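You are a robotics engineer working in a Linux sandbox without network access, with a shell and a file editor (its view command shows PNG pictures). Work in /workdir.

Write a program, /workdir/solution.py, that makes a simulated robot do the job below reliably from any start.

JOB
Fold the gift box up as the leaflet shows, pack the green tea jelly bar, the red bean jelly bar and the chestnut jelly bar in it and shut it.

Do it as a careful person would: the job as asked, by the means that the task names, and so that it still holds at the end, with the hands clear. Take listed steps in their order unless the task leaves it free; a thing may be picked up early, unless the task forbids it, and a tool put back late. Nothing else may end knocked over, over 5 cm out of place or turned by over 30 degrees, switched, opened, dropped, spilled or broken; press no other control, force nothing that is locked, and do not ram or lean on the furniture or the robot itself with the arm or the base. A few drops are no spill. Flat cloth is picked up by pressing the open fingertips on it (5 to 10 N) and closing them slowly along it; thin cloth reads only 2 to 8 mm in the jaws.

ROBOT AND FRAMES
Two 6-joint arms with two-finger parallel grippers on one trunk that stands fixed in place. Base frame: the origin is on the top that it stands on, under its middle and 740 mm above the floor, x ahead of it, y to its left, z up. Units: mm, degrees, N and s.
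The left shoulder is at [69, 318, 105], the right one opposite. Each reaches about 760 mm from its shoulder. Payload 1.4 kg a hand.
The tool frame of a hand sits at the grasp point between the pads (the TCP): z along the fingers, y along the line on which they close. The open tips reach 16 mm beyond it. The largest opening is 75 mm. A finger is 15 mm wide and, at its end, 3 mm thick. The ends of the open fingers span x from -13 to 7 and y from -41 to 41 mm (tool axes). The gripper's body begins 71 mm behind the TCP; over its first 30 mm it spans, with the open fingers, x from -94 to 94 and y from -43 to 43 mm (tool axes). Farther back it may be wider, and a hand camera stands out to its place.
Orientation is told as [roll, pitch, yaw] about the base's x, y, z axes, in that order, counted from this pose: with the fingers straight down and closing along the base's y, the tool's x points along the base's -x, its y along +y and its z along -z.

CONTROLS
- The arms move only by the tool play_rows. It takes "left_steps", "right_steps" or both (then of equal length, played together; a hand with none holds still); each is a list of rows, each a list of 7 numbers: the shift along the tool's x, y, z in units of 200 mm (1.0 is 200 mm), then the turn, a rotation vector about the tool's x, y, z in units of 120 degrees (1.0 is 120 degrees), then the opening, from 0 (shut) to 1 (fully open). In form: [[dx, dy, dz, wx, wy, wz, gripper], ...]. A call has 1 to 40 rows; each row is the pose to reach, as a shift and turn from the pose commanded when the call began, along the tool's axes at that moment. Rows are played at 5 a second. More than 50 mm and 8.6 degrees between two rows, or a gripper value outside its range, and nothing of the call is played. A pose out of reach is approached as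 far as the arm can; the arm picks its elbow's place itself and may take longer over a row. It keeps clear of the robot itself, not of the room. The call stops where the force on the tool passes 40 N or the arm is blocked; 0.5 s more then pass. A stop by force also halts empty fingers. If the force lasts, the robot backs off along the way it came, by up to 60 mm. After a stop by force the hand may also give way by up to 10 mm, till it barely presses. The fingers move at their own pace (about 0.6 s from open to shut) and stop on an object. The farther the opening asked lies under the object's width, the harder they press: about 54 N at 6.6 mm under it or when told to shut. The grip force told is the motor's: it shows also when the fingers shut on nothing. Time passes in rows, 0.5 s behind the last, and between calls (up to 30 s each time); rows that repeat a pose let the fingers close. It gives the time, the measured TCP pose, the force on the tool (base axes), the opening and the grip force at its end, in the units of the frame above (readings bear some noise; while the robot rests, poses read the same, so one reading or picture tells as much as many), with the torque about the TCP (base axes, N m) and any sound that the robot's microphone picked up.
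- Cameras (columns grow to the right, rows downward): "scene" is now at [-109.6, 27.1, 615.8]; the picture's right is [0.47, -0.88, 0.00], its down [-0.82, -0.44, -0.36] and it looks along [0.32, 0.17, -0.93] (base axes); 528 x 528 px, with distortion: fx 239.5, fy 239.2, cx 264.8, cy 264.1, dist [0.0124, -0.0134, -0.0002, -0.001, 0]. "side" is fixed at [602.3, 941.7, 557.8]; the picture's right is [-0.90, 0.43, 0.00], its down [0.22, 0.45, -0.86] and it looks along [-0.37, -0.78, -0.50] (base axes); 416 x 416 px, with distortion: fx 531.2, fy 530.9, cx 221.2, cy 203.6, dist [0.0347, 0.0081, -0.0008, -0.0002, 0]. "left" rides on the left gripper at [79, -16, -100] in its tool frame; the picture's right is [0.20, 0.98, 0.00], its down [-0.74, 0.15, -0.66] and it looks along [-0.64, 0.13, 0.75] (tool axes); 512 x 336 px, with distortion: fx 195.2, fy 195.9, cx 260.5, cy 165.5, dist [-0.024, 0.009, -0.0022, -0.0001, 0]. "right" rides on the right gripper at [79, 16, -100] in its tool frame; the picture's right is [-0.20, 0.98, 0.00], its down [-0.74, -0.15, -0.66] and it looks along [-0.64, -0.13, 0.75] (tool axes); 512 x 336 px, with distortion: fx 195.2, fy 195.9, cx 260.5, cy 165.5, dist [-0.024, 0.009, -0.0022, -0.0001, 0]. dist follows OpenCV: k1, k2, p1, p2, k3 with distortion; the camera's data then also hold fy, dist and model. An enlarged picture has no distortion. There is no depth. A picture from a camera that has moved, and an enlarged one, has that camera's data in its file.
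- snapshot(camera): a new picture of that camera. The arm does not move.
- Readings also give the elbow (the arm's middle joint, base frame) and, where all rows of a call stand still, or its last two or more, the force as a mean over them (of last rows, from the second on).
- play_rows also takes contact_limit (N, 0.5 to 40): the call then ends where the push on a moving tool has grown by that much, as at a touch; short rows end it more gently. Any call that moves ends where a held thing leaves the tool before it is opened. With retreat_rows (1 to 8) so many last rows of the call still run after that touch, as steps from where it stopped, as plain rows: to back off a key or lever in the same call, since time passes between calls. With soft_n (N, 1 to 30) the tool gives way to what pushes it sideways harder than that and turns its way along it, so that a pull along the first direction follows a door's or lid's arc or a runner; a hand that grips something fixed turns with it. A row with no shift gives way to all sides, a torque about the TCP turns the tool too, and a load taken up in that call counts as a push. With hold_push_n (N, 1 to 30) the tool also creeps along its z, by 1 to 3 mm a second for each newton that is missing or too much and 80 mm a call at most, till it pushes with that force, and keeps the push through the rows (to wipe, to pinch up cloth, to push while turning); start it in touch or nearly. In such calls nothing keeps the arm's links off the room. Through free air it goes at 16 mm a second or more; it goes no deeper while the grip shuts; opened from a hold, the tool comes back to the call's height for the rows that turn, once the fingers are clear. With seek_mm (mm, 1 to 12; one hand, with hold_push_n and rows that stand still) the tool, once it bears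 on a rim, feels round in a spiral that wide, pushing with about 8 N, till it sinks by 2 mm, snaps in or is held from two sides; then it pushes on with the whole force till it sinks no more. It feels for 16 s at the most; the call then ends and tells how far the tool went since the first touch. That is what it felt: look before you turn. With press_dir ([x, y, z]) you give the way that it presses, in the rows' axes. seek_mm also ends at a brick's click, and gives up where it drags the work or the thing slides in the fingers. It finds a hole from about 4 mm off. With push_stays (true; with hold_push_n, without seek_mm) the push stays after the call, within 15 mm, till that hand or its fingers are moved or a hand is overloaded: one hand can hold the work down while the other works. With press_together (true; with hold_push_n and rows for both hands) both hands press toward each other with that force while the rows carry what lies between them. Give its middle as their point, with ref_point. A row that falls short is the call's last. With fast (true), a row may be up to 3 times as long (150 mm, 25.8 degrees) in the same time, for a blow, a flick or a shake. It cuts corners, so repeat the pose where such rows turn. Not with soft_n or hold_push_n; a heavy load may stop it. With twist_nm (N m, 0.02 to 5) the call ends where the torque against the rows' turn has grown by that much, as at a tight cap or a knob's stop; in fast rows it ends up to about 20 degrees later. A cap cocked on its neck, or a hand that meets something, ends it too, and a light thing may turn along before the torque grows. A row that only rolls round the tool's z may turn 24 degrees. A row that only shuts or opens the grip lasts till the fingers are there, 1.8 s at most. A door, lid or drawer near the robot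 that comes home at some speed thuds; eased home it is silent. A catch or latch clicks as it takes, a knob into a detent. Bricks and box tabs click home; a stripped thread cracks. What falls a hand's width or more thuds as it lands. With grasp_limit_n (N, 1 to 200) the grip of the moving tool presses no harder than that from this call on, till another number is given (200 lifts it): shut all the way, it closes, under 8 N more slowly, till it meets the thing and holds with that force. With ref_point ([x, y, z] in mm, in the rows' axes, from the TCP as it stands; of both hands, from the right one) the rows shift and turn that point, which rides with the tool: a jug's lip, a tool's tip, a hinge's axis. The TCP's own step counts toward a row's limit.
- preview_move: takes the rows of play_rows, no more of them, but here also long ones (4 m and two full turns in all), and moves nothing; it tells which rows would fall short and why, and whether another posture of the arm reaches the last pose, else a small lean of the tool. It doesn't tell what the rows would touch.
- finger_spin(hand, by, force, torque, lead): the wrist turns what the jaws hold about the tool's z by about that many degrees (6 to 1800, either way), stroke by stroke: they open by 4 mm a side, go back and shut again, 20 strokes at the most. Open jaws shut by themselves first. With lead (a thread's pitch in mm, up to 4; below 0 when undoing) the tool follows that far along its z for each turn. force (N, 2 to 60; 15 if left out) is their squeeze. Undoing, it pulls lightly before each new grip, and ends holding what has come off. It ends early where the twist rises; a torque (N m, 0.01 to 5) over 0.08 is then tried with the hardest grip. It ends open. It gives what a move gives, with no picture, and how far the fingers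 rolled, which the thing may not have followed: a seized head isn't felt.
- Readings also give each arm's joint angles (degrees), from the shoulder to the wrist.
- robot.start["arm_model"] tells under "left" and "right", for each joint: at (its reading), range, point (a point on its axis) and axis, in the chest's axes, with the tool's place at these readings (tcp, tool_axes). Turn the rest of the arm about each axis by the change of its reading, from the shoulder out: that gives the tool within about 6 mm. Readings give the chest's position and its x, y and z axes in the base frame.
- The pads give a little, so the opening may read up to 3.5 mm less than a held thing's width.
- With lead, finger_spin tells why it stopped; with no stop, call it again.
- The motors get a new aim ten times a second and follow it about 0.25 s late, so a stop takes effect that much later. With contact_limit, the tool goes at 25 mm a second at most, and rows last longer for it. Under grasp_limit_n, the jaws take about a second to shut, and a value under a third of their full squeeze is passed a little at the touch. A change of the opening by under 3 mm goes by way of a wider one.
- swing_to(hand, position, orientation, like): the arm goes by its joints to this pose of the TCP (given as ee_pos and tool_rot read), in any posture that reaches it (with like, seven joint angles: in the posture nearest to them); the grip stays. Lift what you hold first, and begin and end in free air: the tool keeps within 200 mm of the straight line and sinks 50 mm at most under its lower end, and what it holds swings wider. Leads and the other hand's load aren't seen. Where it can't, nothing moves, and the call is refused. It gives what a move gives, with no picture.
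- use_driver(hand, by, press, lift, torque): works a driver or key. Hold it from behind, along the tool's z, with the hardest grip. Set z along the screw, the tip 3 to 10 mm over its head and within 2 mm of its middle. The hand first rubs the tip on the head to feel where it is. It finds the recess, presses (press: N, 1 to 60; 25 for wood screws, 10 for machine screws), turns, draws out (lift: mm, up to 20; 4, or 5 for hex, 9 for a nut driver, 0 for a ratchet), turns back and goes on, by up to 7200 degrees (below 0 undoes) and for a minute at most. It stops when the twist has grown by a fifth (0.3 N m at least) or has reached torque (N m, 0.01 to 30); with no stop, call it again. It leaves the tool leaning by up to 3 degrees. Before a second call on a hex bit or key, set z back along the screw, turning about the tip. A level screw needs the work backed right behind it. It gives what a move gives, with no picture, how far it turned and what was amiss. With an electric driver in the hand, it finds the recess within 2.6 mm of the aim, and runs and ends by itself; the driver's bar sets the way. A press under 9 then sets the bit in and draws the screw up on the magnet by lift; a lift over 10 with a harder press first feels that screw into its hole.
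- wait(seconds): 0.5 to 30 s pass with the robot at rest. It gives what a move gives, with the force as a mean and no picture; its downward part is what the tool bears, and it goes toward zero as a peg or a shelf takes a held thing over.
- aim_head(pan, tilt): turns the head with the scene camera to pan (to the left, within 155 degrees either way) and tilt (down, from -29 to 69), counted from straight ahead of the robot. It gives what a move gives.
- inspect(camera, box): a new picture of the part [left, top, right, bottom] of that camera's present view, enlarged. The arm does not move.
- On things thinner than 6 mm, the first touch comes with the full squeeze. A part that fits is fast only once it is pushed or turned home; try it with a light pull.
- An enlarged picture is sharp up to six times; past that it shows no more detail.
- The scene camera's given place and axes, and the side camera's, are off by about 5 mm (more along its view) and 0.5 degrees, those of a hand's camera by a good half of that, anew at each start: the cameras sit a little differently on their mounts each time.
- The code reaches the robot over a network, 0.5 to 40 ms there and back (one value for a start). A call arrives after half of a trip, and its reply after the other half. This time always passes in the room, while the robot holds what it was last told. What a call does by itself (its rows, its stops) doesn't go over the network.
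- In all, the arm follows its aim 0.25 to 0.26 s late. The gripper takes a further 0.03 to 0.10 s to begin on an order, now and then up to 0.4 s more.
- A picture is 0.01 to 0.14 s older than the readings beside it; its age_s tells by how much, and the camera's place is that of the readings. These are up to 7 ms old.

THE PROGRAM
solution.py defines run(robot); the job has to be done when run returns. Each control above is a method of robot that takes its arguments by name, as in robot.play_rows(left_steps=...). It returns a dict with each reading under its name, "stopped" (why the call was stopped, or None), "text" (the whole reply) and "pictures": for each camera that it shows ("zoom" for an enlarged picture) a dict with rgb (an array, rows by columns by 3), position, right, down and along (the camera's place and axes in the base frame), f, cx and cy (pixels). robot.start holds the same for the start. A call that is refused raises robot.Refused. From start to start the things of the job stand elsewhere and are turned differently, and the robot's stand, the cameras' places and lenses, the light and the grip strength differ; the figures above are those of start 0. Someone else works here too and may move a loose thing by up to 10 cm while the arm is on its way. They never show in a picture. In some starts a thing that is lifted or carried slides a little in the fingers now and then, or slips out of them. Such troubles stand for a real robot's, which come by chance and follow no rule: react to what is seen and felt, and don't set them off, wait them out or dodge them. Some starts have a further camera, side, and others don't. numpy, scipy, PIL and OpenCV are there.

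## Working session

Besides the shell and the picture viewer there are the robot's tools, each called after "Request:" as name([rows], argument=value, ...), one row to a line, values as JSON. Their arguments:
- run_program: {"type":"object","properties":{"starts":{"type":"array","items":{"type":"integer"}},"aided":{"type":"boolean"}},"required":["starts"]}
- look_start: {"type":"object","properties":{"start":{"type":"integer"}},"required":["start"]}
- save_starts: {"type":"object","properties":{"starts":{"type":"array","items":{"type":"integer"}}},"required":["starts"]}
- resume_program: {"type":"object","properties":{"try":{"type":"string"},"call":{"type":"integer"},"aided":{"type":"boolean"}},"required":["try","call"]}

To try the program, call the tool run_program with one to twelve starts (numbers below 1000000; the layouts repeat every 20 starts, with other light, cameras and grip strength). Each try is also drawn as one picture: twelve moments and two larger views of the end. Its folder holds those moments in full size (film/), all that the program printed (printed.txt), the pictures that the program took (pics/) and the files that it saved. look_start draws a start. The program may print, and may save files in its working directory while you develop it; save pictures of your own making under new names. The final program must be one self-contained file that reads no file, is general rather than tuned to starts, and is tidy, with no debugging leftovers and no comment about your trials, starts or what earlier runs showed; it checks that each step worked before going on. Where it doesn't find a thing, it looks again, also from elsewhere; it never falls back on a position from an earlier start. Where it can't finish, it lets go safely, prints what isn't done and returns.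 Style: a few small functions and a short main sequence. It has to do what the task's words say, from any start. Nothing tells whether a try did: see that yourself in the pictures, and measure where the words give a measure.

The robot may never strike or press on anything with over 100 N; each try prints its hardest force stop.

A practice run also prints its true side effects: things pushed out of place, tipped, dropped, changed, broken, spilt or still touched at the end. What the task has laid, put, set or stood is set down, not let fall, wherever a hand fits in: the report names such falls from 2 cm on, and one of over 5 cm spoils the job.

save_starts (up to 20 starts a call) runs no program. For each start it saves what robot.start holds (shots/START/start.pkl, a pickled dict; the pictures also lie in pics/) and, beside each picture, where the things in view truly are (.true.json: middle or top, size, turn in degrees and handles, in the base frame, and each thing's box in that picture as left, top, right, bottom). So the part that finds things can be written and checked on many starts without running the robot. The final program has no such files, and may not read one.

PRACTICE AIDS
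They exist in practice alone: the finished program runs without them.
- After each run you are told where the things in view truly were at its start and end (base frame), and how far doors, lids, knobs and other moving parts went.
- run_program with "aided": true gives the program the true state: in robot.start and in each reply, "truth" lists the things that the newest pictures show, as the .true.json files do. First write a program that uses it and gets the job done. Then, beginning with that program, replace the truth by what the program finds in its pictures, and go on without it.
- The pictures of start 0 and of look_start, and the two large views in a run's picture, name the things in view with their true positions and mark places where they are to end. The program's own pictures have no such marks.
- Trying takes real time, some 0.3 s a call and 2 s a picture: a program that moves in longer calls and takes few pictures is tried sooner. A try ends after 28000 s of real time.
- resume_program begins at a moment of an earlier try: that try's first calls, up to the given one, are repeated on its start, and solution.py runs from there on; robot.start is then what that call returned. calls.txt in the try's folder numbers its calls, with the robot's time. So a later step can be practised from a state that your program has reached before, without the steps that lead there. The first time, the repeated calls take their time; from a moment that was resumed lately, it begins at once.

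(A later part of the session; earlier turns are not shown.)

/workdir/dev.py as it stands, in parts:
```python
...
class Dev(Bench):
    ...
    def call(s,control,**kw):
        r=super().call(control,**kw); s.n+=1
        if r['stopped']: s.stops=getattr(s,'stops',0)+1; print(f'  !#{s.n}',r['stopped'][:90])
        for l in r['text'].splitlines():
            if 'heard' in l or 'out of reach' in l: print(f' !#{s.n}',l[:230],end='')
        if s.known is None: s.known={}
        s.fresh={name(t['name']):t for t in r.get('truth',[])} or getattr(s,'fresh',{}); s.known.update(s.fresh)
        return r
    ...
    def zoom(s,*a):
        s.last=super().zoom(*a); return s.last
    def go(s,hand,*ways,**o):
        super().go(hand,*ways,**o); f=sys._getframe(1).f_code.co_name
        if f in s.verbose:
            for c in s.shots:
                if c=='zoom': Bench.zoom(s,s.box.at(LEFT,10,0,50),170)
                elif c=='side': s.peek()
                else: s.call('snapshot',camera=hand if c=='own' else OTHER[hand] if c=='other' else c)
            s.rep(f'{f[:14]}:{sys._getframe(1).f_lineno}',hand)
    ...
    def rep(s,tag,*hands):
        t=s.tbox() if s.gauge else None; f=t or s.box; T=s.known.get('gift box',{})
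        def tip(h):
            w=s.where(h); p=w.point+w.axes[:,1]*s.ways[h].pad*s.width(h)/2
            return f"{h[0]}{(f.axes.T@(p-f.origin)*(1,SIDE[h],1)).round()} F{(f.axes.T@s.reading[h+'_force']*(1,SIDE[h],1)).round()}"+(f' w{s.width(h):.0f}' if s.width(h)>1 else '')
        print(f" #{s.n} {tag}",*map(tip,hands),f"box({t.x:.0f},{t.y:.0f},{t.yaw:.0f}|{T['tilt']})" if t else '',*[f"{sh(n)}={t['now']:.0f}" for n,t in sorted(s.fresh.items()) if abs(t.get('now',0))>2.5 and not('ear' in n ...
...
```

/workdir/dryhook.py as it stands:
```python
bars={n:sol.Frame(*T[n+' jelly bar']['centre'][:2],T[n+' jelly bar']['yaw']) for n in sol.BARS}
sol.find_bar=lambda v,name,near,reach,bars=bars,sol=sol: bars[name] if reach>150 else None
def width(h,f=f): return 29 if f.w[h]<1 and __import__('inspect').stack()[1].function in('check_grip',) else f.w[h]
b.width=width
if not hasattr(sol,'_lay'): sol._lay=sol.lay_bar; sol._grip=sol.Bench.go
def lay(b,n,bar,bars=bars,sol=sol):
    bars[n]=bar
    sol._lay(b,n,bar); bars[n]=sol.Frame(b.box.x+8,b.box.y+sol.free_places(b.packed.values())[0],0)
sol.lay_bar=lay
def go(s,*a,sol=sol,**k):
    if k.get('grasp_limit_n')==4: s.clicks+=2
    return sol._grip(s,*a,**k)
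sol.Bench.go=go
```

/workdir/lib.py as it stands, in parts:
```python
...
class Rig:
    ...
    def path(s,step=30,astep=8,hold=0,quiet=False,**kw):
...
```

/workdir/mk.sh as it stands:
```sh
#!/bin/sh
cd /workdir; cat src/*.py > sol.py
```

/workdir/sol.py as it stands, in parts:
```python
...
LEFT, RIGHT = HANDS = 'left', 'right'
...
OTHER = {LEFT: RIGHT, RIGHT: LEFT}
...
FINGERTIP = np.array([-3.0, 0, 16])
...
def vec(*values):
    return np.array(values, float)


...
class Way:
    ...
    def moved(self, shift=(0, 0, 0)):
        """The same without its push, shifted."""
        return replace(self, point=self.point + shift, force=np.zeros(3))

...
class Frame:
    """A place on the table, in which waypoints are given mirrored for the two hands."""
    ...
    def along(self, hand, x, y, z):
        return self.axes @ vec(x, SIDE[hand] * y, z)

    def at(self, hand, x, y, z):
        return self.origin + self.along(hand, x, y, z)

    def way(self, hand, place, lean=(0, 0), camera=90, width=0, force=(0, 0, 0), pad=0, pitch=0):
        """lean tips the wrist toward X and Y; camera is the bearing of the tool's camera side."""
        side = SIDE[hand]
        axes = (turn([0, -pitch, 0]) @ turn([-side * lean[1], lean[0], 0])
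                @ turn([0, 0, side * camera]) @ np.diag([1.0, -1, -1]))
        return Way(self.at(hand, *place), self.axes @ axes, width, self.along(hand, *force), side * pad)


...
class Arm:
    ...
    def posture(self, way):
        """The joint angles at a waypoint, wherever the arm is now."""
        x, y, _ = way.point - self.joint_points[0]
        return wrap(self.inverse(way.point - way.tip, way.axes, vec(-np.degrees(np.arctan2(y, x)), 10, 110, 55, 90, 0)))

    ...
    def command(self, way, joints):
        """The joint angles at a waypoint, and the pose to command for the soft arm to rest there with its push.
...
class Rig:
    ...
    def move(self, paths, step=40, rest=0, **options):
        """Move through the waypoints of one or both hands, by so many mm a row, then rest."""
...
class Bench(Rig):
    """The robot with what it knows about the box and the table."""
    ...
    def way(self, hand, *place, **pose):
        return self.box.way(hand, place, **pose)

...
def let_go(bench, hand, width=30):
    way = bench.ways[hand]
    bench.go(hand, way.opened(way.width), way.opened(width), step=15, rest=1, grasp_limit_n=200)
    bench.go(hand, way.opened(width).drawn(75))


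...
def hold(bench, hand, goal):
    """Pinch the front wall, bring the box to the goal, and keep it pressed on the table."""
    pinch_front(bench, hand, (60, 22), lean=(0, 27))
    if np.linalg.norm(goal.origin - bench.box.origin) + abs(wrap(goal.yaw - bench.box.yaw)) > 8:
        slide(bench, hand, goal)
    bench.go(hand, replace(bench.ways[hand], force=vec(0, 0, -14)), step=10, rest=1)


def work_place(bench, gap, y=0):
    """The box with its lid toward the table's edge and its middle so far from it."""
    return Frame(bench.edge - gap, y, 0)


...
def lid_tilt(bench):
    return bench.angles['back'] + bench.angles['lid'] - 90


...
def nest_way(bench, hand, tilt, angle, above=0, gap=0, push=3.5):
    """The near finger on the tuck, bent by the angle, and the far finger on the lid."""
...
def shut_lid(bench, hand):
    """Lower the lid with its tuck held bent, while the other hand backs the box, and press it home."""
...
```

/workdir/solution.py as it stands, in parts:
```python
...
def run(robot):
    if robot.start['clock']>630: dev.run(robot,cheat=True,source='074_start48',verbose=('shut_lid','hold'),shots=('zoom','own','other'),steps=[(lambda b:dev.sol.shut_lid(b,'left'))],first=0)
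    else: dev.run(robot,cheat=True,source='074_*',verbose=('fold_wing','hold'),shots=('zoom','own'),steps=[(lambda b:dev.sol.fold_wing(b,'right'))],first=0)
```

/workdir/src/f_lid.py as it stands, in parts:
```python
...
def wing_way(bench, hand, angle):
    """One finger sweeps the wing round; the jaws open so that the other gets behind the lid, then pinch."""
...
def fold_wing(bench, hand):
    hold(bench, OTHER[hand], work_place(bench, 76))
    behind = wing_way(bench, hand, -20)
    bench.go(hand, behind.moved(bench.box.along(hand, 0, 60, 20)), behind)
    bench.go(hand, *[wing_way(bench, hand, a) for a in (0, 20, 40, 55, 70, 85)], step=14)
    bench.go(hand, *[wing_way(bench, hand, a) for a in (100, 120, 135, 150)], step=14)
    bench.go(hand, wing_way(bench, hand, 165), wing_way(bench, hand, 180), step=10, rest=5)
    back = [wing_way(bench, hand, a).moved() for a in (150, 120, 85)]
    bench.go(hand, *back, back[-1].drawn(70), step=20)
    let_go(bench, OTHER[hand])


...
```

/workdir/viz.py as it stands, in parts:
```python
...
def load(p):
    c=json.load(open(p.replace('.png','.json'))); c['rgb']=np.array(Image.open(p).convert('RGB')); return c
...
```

View /workdir/tmp/a.png

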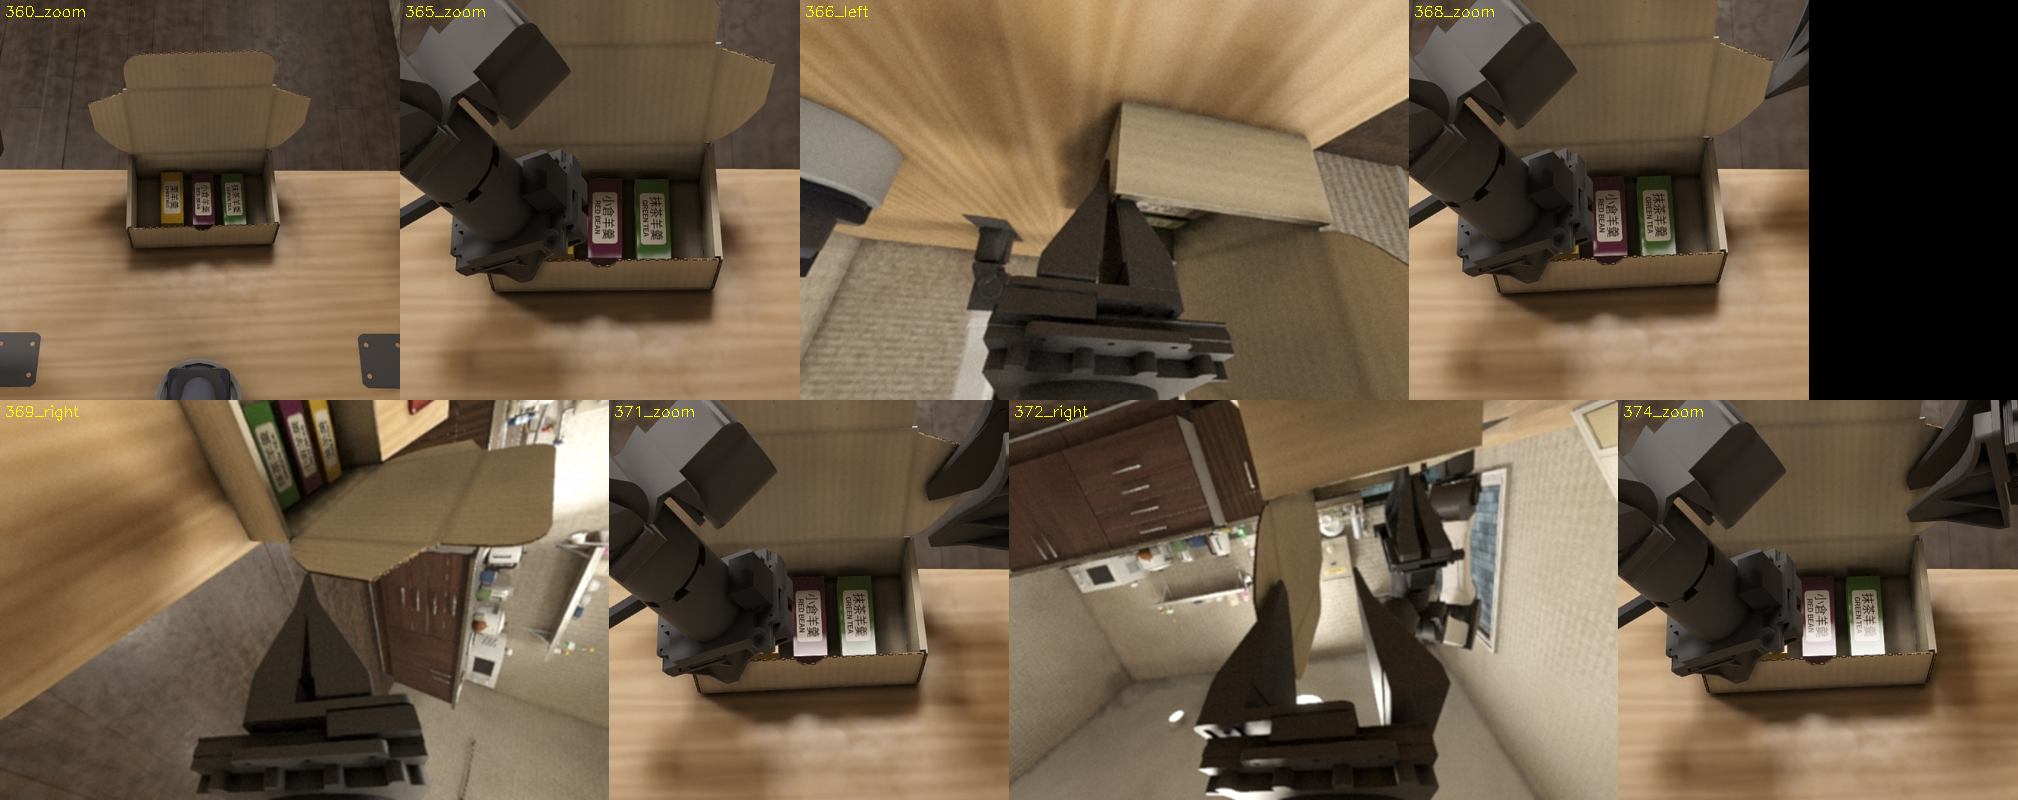

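```bash
cd /workdir; python3 - <<'E'
def sub(f,a,b,n=1):
    s=open(f).read(); assert s.count(a)>=1,(f,a); open(f,'w').write(s.replace(a,b) if n==0 else s.replace(a,b,n))
sub('src/f_lid.py',"""    bench.go(hand, behind.moved(bench.box.along(hand, 0, 60, 20)), behind)
    bench.go(hand, *[wing_way(bench, hand, a) for a in (0, 20, 40, 55, 70, 85)], step=14)""","""    bench.go(hand, *[behind.moved(bench.box.along(hand, *shift)) for shift in ((25, 80, 20), (25, 40, 10), (20, 0, 0))])
    bench.go(hand, *[wing_way(bench, hand, a) for a in (-20, 0, 20, 40, 55, 70, 85)], step=14)""")
E
./mk.sh; python3 dry2.py 0; sed -i "s/shots=('zoom','own'),steps=\[(lambda b:dev.sol.fold_wing(b,'right'))\],first=0/stop=14/" solution.py; sed -i "s/cheat=True,source='074_\*',verbose=('fold_wing','hold'),/source='074_*',/" solution.py; cat solution.py
```

```text
start 0 sim s 495 calls 218
import sys; sys.path.insert(0,'/workdir')
import dev
def run(robot):
    if robot.start['clock']>630: dev.run(robot,cheat=True,source='074_start48',verbose=('shut_lid','hold'),shots=('zoom','own','other'),steps=[(lambda b:dev.sol.shut_lid(b,'left'))],first=0)
    else: dev.run(robot,source='074_*',stop=14)
```

Request:
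resume_program(try="074_start48", call=349, aided=true)

```text
start 48: the program ran to its end; ended at 678 s after 31 calls; force stops 0; side effects: none; picture: runs/077_start48/film.png
truly, at the start (base frame, mm): gift box middle [195.0, 65.0, 1.0], turned 78.0 degrees; green tea jelly bar middle [222.0, 370.0, 13.0], turned 13.0 degrees; gift box inside top [191.0, 66.0, 2.0], turned 78.0 degrees; red bean jelly bar middle [210.0, 441.0, 13.0], turned 6.0 degrees; chestnut jelly bar middle [198.0, 512.0, 13.0], turned 12.0 degrees; gift box right front ear middle [299.0, 163.0, 1.0], turned to -0.0 degrees (shut 90.0, open 0.0); gift box right inner wall middle [233.0, 239.0, 1.0], turned to 0.0 degrees (shut 90.0, open 0.0); gift box right wall top middle [227.0, 212.0, 1.0], turned to 0.0 degrees (shut 90.0, open 0.0); gift box right outer wall middle [221.0, 184.0, 1.0], turned to 0.0 degrees (shut 90.0, open 0.0); sweets tray middle [210.0, 441.0, 6.0], turned 10.0 degrees; gift box left front ear middle [249.0, -67.0, 1.0], turned to -0.0 degrees (shut 90.0, open 0.0); gift box right back ear middle [142.0, 197.0, 1.0], turned to 0.0 degrees (shut 90.0, open 0.0); gift box front wall middle [275.0, 48.0, 1.0], turned to 0.0 degrees (shut 90.0, open 0.0); gift box left inner wall middle [157.0, -109.0, 1.0], turned to 0.0 degrees (shut 90.0, open 0.0); gift box left wall top middle [163.0, -82.0, 1.0], turned to 0.0 degrees (shut 90.0, open 0.0); gift box left outer wall middle [169.0, -54.0, 1.0], turned to -0.0 degrees (shut 90.0, open 0.0)
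truly, at the end (base frame, mm): gift box middle [259.0, -38.0, 1.0], turned -89.0 degrees; gift box left wall top middle [257.0, 56.0, 53.0], turned to 88.9 degrees (shut 90.0, open 0.0); gift box left front ear middle [226.0, 55.0, 26.0], turned to 89.5 degrees (shut 90.0, open 0.0); gift box front wall middle [203.0, -39.0, 27.0], turned to 89.5 degrees (shut 90.0, open 0.0); gift box tuck flap middle [207.0, -39.0, 27.0], turned to 83.4 degrees (shut 90.0, open 0.0); gift box left lid wing middle [261.0, 48.0, 32.0], turned to 94.0 degrees (shut 90.0, open 0.0); gift box lid middle [264.0, -38.0, 51.0], turned to 95.5 degrees (shut 90.0, open 0.0); gift box right back ear middle [294.0, -131.0, 27.0], turned to 89.5 degrees (shut 90.0, open 0.0); gift box left inner wall middle [258.0, 53.0, 28.0], turned to 90.4 degrees (shut 90.0, open 0.0); gift box left outer wall middle [257.0, 58.0, 27.0], turned to 89.5 degrees (shut 90.0, open 0.0); gift box right wall top middle [261.0, -132.0, 53.0], turned to 89.1 degrees (shut 90.0, open 0.0); gift box right outer wall middle [261.0, -134.0, 27.0], turned to 89.5 degrees (shut 90.0, open 0.0); gift box right lid wing middle [263.0, -124.0, 32.0], turned to 93.5 degrees (shut 90.0, open 0.0); gift box right inner wall middle [261.0, -129.0, 28.0], turned to 90.1 degrees (shut 90.0, open 0.0); gift box back wall middle [317.0, -37.0, 27.0], turned to 86.2 degrees (shut 90.0, open 0.0); gift box leaflet middle [-182.0, 64.0, 133.0], turned 92.0 degrees
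truly, parts that move: gift box right front ear turns from 90 (shut) to 0 (open) degrees: -0 at the start, -0 to 89.5 on the way, 89.5 at the end; gift box right inner wall turns from 90 (shut) to 0 (open) degrees: 0 at the start, 0 to 90.1 on the way, 90.1 at the end; gift box right wall top turns from 90 (shut) to 0 (open) degrees: 0 at the start, 0 to 89.1 on the way, 89.1 at the end; gift box right outer wall turns from 90 (shut) to 0 (open) degrees: 0 at the start, 0 to 89.5 on the way, 89.5 at the end; gift box left front ear turns from 90 (shut) to 0 (open) degrees: -0 at the start, -0 to 89.5 on the way, 89.5 at the end; gift box right back ear turns from 90 (shut) to 0 (open) degrees: 0 at the start, 0 to 89.5 on the way, 89.5 at the end; gift box front wall turns from 90 (shut) to 0 (open) degrees: 0 at the start, 0 to 89.6 on the way, 89.5 at the end; gift box left inner wall turns from 90 (shut) to 0 (open) degrees: 0 at the start, 0 to 90.6 on the way, 90.4 at the end
from /workdir/runs/074_start48/st_641.1.pkl 1
== 0 <lambda> (call 349, 641 s) #355 hold:783 r[-57.  68.  21.] F[ 1.  0. 14.] w2 box(267,-41,0|0) back=84 front=90 Llin=91 lid=-15 Rlin=90 Rrim=89 Rside=90 Rwing=94
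 #359 shut_lid:1251 l[ 73.   7. 203.] F[-2.  1. -1.] w55 box(267,-41,0|0) back=84 front=90 Lwing=94 lid=-15 Rlin=90 Rrim=89 Rside=89 Rwing=94 tuck=72
 #363 shut_lid:1252 l[ 33.   6. 150.] F[ 2. -1.  1.] w37 box(267,-41,0|0) back=84 front=90 Lwing=94 Rlin=90 Rrim=89 Rside=89 Rwing=94 tuck=121
 #370 shut_lid:1257 r[71. 36. -7.] F[1. 1. 8.] box(264,-41,0|0) back=84 Lrim=89 Lwing=94 lid=15 Rlin=90 Rrim=89 Rside=90 Rwing=94 tuck=126
 #374 shut_lid:1258 l[-32.   4.  69.] F[-1. -1.  2.] w38 box(265,-42,1|0) back=85 front=90 Lrim=89 Lwing=94 lid=67 Rlin=90 Rrim=89 Rside=90 Rwing=94 tuck=128
 #378 shut_lid:1261 l[-13.  10.  57.] F[0. 1. 6.] w70 box(264,-42,1|0) back=86 front=90 Lrim=89 Lwing=94 lid=96 Rlin=90 Rside=90 Rwing=94 tuck=83
== end (call 380, 678 s) clicks 4
```

```bash
cd /workdir; cat > t49.py <<'E'
import pickle,dev,sol
from sol import *
i,st=pickle.load(open('runs/074_start48/st_641.1.pkl','rb')); b=dev.Dev.__new__(dev.Dev); b.__dict__.update(st)
b.box=Frame(265,-42,1); arm=b.arms[LEFT]
for a in ((5,110,0,6),(28,114),(50,114),(66,114),(75,114)):
    w=nest_way(b,LEFT,*a); q,(tcp,ax)=arm.command(w,arm.posture(w)); w0=w.moved(); q0,(t0,a0)=arm.command(w0,q)
    tip=FINGERTIP+vec(0,w.pad*w.width/2,0)
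    print(a,'pt',b.box.axes.T@(w.point-b.box.origin),'F',b.box.axes.T@w.force,'off',b.box.axes.T@(tcp+ax@tip-t0-a0@tip),'w',round(w.width),q,arm.offsets)
E
python3 t49.py; python3 viz.py 077 6 330 3:21
```

```text
(5, 110, 0, 6) pt [ 20.4   5.  156.2] F [ 1.5 -0.  -3.2] off [  8.3   6.5 -13. ] w 37 [ 41.4  10.7  91.   49.1  53.  -33.7] [-1.2  0.3  0.2 -4.  -1.3  1.4]
(28, 114) pt [-14.5   5.  132.3] F [ 1.6 -0.  -2.8] off [  6.7   7.7 -11. ] w 33 [ 49.1  -0.6 108.9  34.3  63.  -30.6] [-1.2  0.3  0.2 -4.  -1.3  1.4]
(50, 114) pt [-38.8   5.   99.9] F [ 2.5 -0.  -2. ] off [10.1  7.9 -6.4] w 35 [ 60.4  -9.8 126.9  16.2  80.8 -31.7] [-1.2  0.3  0.2 -4.  -1.3  1.4]
(66, 114) pt [-47.9   5.   71.8] F [ 3.   0.  -1.2] off [11.9  6.8 -1.4] w 37 [ 68.4 -11.6 138.4   1.5  94.2 -34.9] [-1.2  0.3  0.2 -4.  -1.3  1.4]
(75, 114) pt [-49.5   5.   55.3] F [ 3.1 -0.  -0.7] off [12.4  5.8  1.6] w 38 [ 72.3 -10.2 144.3  -8.4 101.2 -37.8] [-1.2  0.3  0.2 -4.  -1.3  1.4]
runs/077_start48 16
```

View /workdir/tmp/a.png

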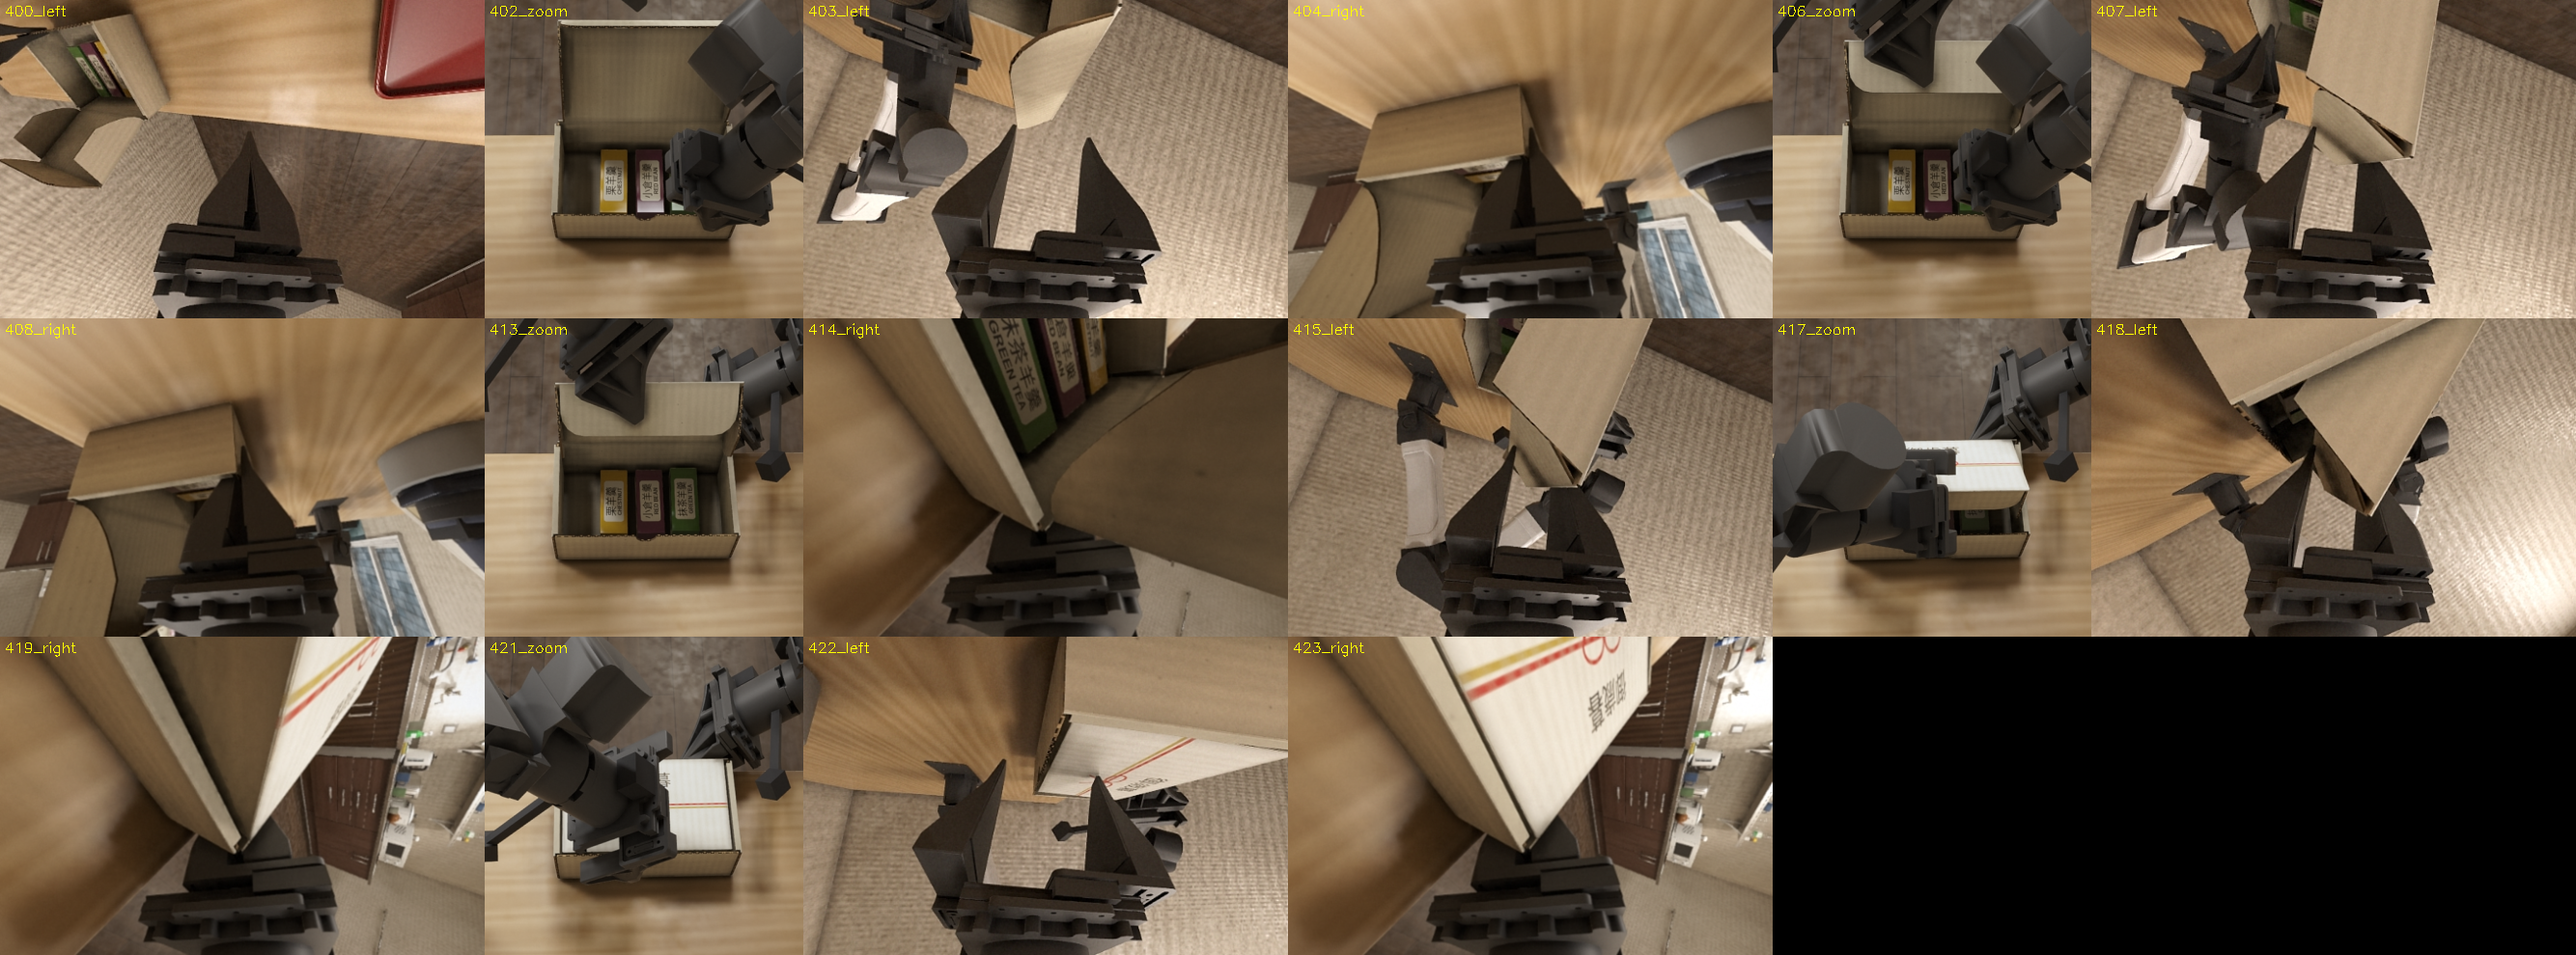

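```bash
cd /workdir; cat > solution.py <<'E'
import sys,time; sys.path.insert(0,'/workdir')
import dev
def st(b):
    time.sleep(9.5)
    go=b.go; n=[0]
    def g(h,*w,**o):
        go(h,*w,**o); n[0]+=1
        if b.n>=359: b.call('snapshot',camera='left'); dev.Bench.zoom(b,b.box.at('left',10,0,50),170)
        if b.n>=355: b.rep('x',h)
    b.go=g
    try: dev.sol.shut_lid(b,'left')
    finally: del b.go
def run(robot):
    dev.run(robot,cheat=True,source='074_start48',steps=[st],first=0)
E
```

```text
(no output)
```

Request:
resume_program(try="074_start48", call=349, aided=true)

```text
start 48: the program ran to its end; ended at 688 s after 18 calls; force stops 0; side effects: gift lid is still touched; picture: runs/078_start48/film.png
truly, at the start (base frame, mm): gift box middle [195.0, 65.0, 1.0], turned 78.0 degrees; green tea jelly bar middle [222.0, 370.0, 13.0], turned 13.0 degrees; gift box inside top [191.0, 66.0, 2.0], turned 78.0 degrees; red bean jelly bar middle [210.0, 441.0, 13.0], turned 6.0 degrees; chestnut jelly bar middle [198.0, 512.0, 13.0], turned 12.0 degrees; gift box right front ear middle [299.0, 163.0, 1.0], turned to -0.0 degrees (shut 90.0, open 0.0); gift box right inner wall middle [233.0, 239.0, 1.0], turned to 0.0 degrees (shut 90.0, open 0.0); gift box right wall top middle [227.0, 212.0, 1.0], turned to 0.0 degrees (shut 90.0, open 0.0); gift box right outer wall middle [221.0, 184.0, 1.0], turned to 0.0 degrees (shut 90.0, open 0.0); sweets tray middle [210.0, 441.0, 6.0], turned 10.0 degrees; gift box left front ear middle [249.0, -67.0, 1.0], turned to -0.0 degrees (shut 90.0, open 0.0); gift box right back ear middle [142.0, 197.0, 1.0], turned to 0.0 degrees (shut 90.0, open 0.0); gift box front wall middle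 [275.0, 48.0, 1.0], turned to 0.0 degrees (shut 90.0, open 0.0); gift box left inner wall middle [157.0, -109.0, 1.0], turned to 0.0 degrees (shut 90.0, open 0.0); gift box left wall top middle [163.0, -82.0, 1.0], turned to 0.0 degrees (shut 90.0, open 0.0); gift box left outer wall middle [169.0, -54.0, 1.0], turned to -0.0 degrees (shut 90.0, open 0.0)
truly, at the end (base frame, mm): gift box middle [198.0, 3.0, 1.0], turned -95.0 degrees; green tea jelly bar middle [184.0, -48.0, 11.0], turned -3.0 degrees; gift box inside top [202.0, 3.0, 2.0], turned -95.0 degrees; red bean jelly bar middle [206.0, -5.0, 11.0], turned -5.0 degrees; chestnut jelly bar middle [207.0, 36.0, 11.0], turned -4.0 degrees; gift box lid middle [235.0, 0.0, 103.0], turned to 26.5 degrees (shut 90.0, open 0.0); gift box tuck flap middle [191.0, 4.0, 148.0], turned to 79.3 degrees (shut 90.0, open 0.0); gift box left lid wing middle [225.0, 87.0, 98.0], turned to 93.9 degrees (shut 90.0, open 0.0); gift box left wall top middle [207.0, 96.0, 53.0], turned to 88.8 degrees (shut 90.0, open 0.0); gift box back wall middle [255.0, -2.0, 27.0], turned to 87.0 degrees (shut 90.0, open 0.0); gift box right lid wing middle [209.0, -85.0, 98.0], turned to 93.4 degrees (shut 90.0, open 0.0); gift box front wall middle [142.0, 8.0, 27.0], turned to 89.4 degrees (shut 90.0, open 0.0); gift box left inner wall middle [207.0, 94.0, 28.0], turned to 90.4 degrees (shut 90.0, open 0.0); gift box left outer wall middle [207.0, 99.0, 27.0], turned to 89.5 degrees (shut 90.0, open 0.0); gift box left front ear middle [175.0, 99.0, 26.0], turned to 89.5 degrees (shut 90.0, open 0.0); gift box right wall top middle [190.0, -90.0, 53.0], turned to 89.1 degrees (shut 90.0, open 0.0)
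truly, parts that move: gift box right front ear turns from 90 (shut) to 0 (open) degrees: -0 at the start, -0 to 89.5 on the way, 89.5 at the end; gift box right inner wall turns from 90 (shut) to 0 (open) degrees: 0 at the start, 0 to 90.1 on the way, 90.1 at the end; gift box right wall top turns from 90 (shut) to 0 (open) degrees: 0 at the start, 0 to 89.1 on the way, 89.1 at the end; gift box right outer wall turns from 90 (shut) to 0 (open) degrees: 0 at the start, 0 to 89.5 on the way, 89.5 at the end; gift box left front ear turns from 90 (shut) to 0 (open) degrees: -0 at the start, -0 to 89.5 on the way, 89.5 at the end; gift box right back ear turns from 90 (shut) to 0 (open) degrees: 0 at the start, 0 to 89.5 on the way, 89.5 at the end; gift box front wall turns from 90 (shut) to 0 (open) degrees: 0 at the start, 0 to 89.5 on the way, 89.4 at the end; gift box left inner wall turns from 90 (shut) to 0 (open) degrees: 0 at the start, 0 to 90.6 on the way, 90.4 at the end
from /workdir/runs/074_start48/st_641.1.pkl 1
== 0 st (call 349, 641 s) #355 x r[-58.  65.  21.] F[-0. -0. -1.] w30 box(267,-41,0|0) back=84 front=90 Lwing=94 Rlin=90 Rrim=89 Rside=89 Rwing=94 tuck=122
 #356 x r[-58.  98.  86.] F[-0. -1. -0.] w30 box(267,-41,0|0) back=84 front=90 Lwing=94 Rlin=90 Rrim=89 Rside=89 Rwing=94 tuck=122
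 #358 x r[90. 37. -7.] F[-2.  1.  9.] box(244,-40,0|0) back=85 Lrim=89 Lwing=94 Rlin=90 Rrim=89 Rside=90 Rwing=94 tuck=136
 #361 x l[-5.  5. 76.] F[-2.  0.  5.] w41 box(242,-43,0|0) back=86 front=89 Llin=90 Lrim=89 Lside=90 Lwing=94 lid=42 Rlin=90 Rwing=94 tuck=120
 #364 x l[38.  3. 96.] F[-2.  1. 13.] w71 box(237,-48,-7|5) back=87 front=89 Llin=90 Lrim=89 Lside=90 Lwing=94 lid=43 Rwing=94 tuck=81
  !#366 stopped in row 5 (left hand): the held thing left the tool; the commanded pose is now the 
== end (call 367, 688 s) clicks 4
```

```bash
cd /workdir; head -14 runs/078*/calls.txt | tr '\n' ' '; tail -14 runs/078*/calls.txt | tr '\n' ' '; python3 viz.py 078 4 400
```

```text
1 1.4 s aim_head 2 1.4 s snapshot 3 2.4 s play_rows 4 2.5 s inspect 5 4.6 s inspect 6 5.5 s play_rows 7 5.6 s inspect 8 7.8 s play_rows 9 7.8 s inspect 10 10.2 s play_rows 11 10.3 s snapshot 12 11.8 s play_rows 13 11.9 s snapshot 14 14.2 s play_rows 354 662.3 s play_rows 355 664.0 s play_rows 356 665.1 s play_rows 357 669.6 s play_rows 358 671.2 s play_rows 359 674.9 s play_rows 360 675.0 s snapshot 361 675.0 s inspect 362 677.9 s play_rows 363 677.9 s snapshot 364 678.0 s inspect 365 684.6 s wait 366 686.0 s play_rows 367 688.4 s play_rows runs/078_start48 5
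```

```bash
cd /workdir; cat > solution.py <<'E'
import sys,time; sys.path.insert(0,'/workdir')
import dev
from sol import *
def st(bench):
    time.sleep(9.5); hand=LEFT
    holder, tilt = OTHER[hand], lid_tilt(bench)
    def backing(x, y, z, push=0):
        return bench.way(holder, x, y, z, lean=(6, 56), camera=182, force=(0, 0, -push))
    def see(t):
        bench.call('snapshot',camera='left'); dev.Bench.zoom(bench,bench.box.at('left',10,0,50),170); bench.rep(t,*HANDS)
    hold(bench, holder, work_place(bench, 82, -40))
    above = nest_way(bench, hand, tilt, 73, 22, 25, 0)
    bench.go(hand, above.moved(bench.box.along(hand, -30, 30, 15)), above)
    bench.go(hand, *[nest_way(bench, hand, *a) for a in (
        (tilt, 73, 0, 22, 0.5), (tilt + 10, 84, 0, 18, 2), (tilt + 20, 98, 0, 12), (5, 110, 0, 6))], step=12)
    let_go(bench, holder)
    see('free')
    bench.move({hand: [nest_way(bench, hand, 12, 112)], holder: [bench.way(holder, 0, 190, 90, lean=(0, 35), camera=150)]})
    see('12')
    bench.go(holder, backing(85, 155, 50), backing(82, 30, 16)); see('in')
    bench.go(holder, backing(68, 25, 12)); see('near')
    bench.go(holder, backing(67, 25, 4), backing(67, 25, 2, 10), step=10, rest=1); see('down')
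def run(robot):
    dev.run(robot,cheat=True,source='074_start48',steps=[st],first=0)
E
```

```text
(no output)
```

Request:
resume_program(try="074_start48", call=349, aided=true)

```text
start 48: the program ran to its end; ended at 673 s after 21 calls; force stops 0; side effects: gift lid is still touched; gift flap is still touched; picture: runs/079_start48/film.png
truly, at the start (base frame, mm): gift box middle [195.0, 65.0, 1.0], turned 78.0 degrees; green tea jelly bar middle [222.0, 370.0, 13.0], turned 13.0 degrees; gift box inside top [191.0, 66.0, 2.0], turned 78.0 degrees; red bean jelly bar middle [210.0, 441.0, 13.0], turned 6.0 degrees; chestnut jelly bar middle [198.0, 512.0, 13.0], turned 12.0 degrees; gift box right front ear middle [299.0, 163.0, 1.0], turned to -0.0 degrees (shut 90.0, open 0.0); gift box right inner wall middle [233.0, 239.0, 1.0], turned to 0.0 degrees (shut 90.0, open 0.0); gift box right wall top middle [227.0, 212.0, 1.0], turned to 0.0 degrees (shut 90.0, open 0.0); gift box right outer wall middle [221.0, 184.0, 1.0], turned to 0.0 degrees (shut 90.0, open 0.0); sweets tray middle [210.0, 441.0, 6.0], turned 10.0 degrees; gift box left front ear middle [249.0, -67.0, 1.0], turned to -0.0 degrees (shut 90.0, open 0.0); gift box right back ear middle [142.0, 197.0, 1.0], turned to 0.0 degrees (shut 90.0, open 0.0); gift box front wall middle [275.0, 48.0, 1.0], turned to 0.0 degrees (shut 90.0, open 0.0); gift box left inner wall middle [157.0, -109.0, 1.0], turned to 0.0 degrees (shut 90.0, open 0.0); gift box left wall top middle [163.0, -82.0, 1.0], turned to 0.0 degrees (shut 90.0, open 0.0); gift box left outer wall middle [169.0, -54.0, 1.0], turned to -0.0 degrees (shut 90.0, open 0.0)
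truly, at the end (base frame, mm): gift box middle [257.0, -37.0, 1.0], turned -90.0 degrees; green tea jelly bar middle [265.0, -84.0, 11.0], turned -1.0 degrees; gift box inside top [261.0, -37.0, 2.0], turned -90.0 degrees; red bean jelly bar middle [263.0, -45.0, 11.0], turned 0.0 degrees; chestnut jelly bar middle [262.0, -5.0, 11.0], turned -1.0 degrees; gift box tuck flap middle [287.0, -37.0, 145.0], turned to 126.8 degrees (shut 90.0, open 0.0); gift box lid middle [310.0, -37.0, 107.0], turned to 13.6 degrees (shut 90.0, open 0.0); gift box back wall middle [315.0, -37.0, 27.0], turned to 84.2 degrees (shut 90.0, open 0.0); gift box right back ear middle [291.0, -131.0, 28.0], turned to 89.4 degrees (shut 90.0, open 0.0); gift box left lid wing middle [291.0, 49.0, 107.0], turned to 94.0 degrees (shut 90.0, open 0.0); gift box right inner wall middle [257.0, -128.0, 28.0], turned to 90.1 degrees (shut 90.0, open 0.0); gift box right outer wall middle [257.0, -133.0, 27.0], turned to 89.5 degrees (shut 90.0, open 0.0); gift box right wall top middle [257.0, -131.0, 53.0], turned to 89.1 degrees (shut 90.0, open 0.0); gift box right lid wing middle [291.0, -124.0, 107.0], turned to 93.5 degrees (shut 90.0, open 0.0); gift box right front ear middle [225.0, -131.0, 26.0], turned to 89.5 degrees (shut 90.0, open 0.0); gift box left wall top middle [256.0, 56.0, 53.0], turned to 88.9 degrees (shut 90.0, open 0.0)
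truly, parts that move: gift box right front ear turns from 90 (shut) to 0 (open) degrees: -0 at the start, -0 to 89.5 on the way, 89.5 at the end; gift box right inner wall turns from 90 (shut) to 0 (open) degrees: 0 at the start, 0 to 90.1 on the way, 90.1 at the end; gift box right wall top turns from 90 (shut) to 0 (open) degrees: 0 at the start, 0 to 89.1 on the way, 89.1 at the end; gift box right outer wall turns from 90 (shut) to 0 (open) degrees: 0 at the start, 0 to 89.5 on the way, 89.5 at the end; gift box left front ear turns from 90 (shut) to 0 (open) degrees: -0 at the start, -0 to 89.5 on the way, 89.5 at the end; gift box right back ear turns from 90 (shut) to 0 (open) degrees: 0 at the start, 0 to 89.4 on the way, 89.4 at the end; gift box front wall turns from 90 (shut) to 0 (open) degrees: 0 at the start, 0 to 89.5 on the way, 89.5 at the end; gift box left inner wall turns from 90 (shut) to 0 (open) degrees: 0 at the start, 0 to 90.6 on the way, 90.6 at the end
from /workdir/runs/074_start48/st_641.1.pkl 1
== 0 st (call 349, 641 s) #358 free l[ 34.   8. 150.] F[ 2. -0.  2.] w37 r[-57.  97.  86.] F[-1.  0. -2.] w30 box(267,-42,0|0) back=84 front=90 Lwing=94 Rlin=90 Rrim=89 Rside=90 Rwing=94 tuck=121
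 #361 12 l[ 16.   7. 143.] F[ 1. -0.  1.] w36 r[  1. 194.  91.] F[ 0. -1. -0.] box(266,-41,0|0) back=84 Lrim=89 Lwing=94 lid=14 Rlin=90 Rrim=89 Rside=90 Rwing=94 tuck=122
 #364 in l[ 21.   8. 142.] F[ 1. -1.  1.] w32 r[86. 34. 16.] F[-0.  1.  1.] box(262,-41,0|0) back=84 Lrim=89 Lwing=94 lid=14 Rlin=90 Rrim=89 Rside=90 Rwing=94 tuck=127
 #367 near l[ 21.   8. 142.] F[1. 1. 2.] w32 r[71. 31.  8.] F[ 2. -0. -1.] box(262,-41,0|0) back=84 Lrim=89 Lwing=94 lid=14 Rlin=90 Rrim=89 Rside=90 Rwing=94 tuck=127
 #370 down l[ 21.   8. 142.] F[ 0. -0.  2.] w32 r[72. 36. -8.] F[-1.  1. 10.] box(262,-41,0|0) back=84 Lrim=89 Lwing=94 lid=14 Rlin=90 Rrim=89 Rside=90 Rwing=94 tuck=127
== end (call 370, 673 s) clicks 4
```

```bash
cd /workdir; python3 viz.py 079 4 400 1:
```

```text
runs/079_start48 10
```

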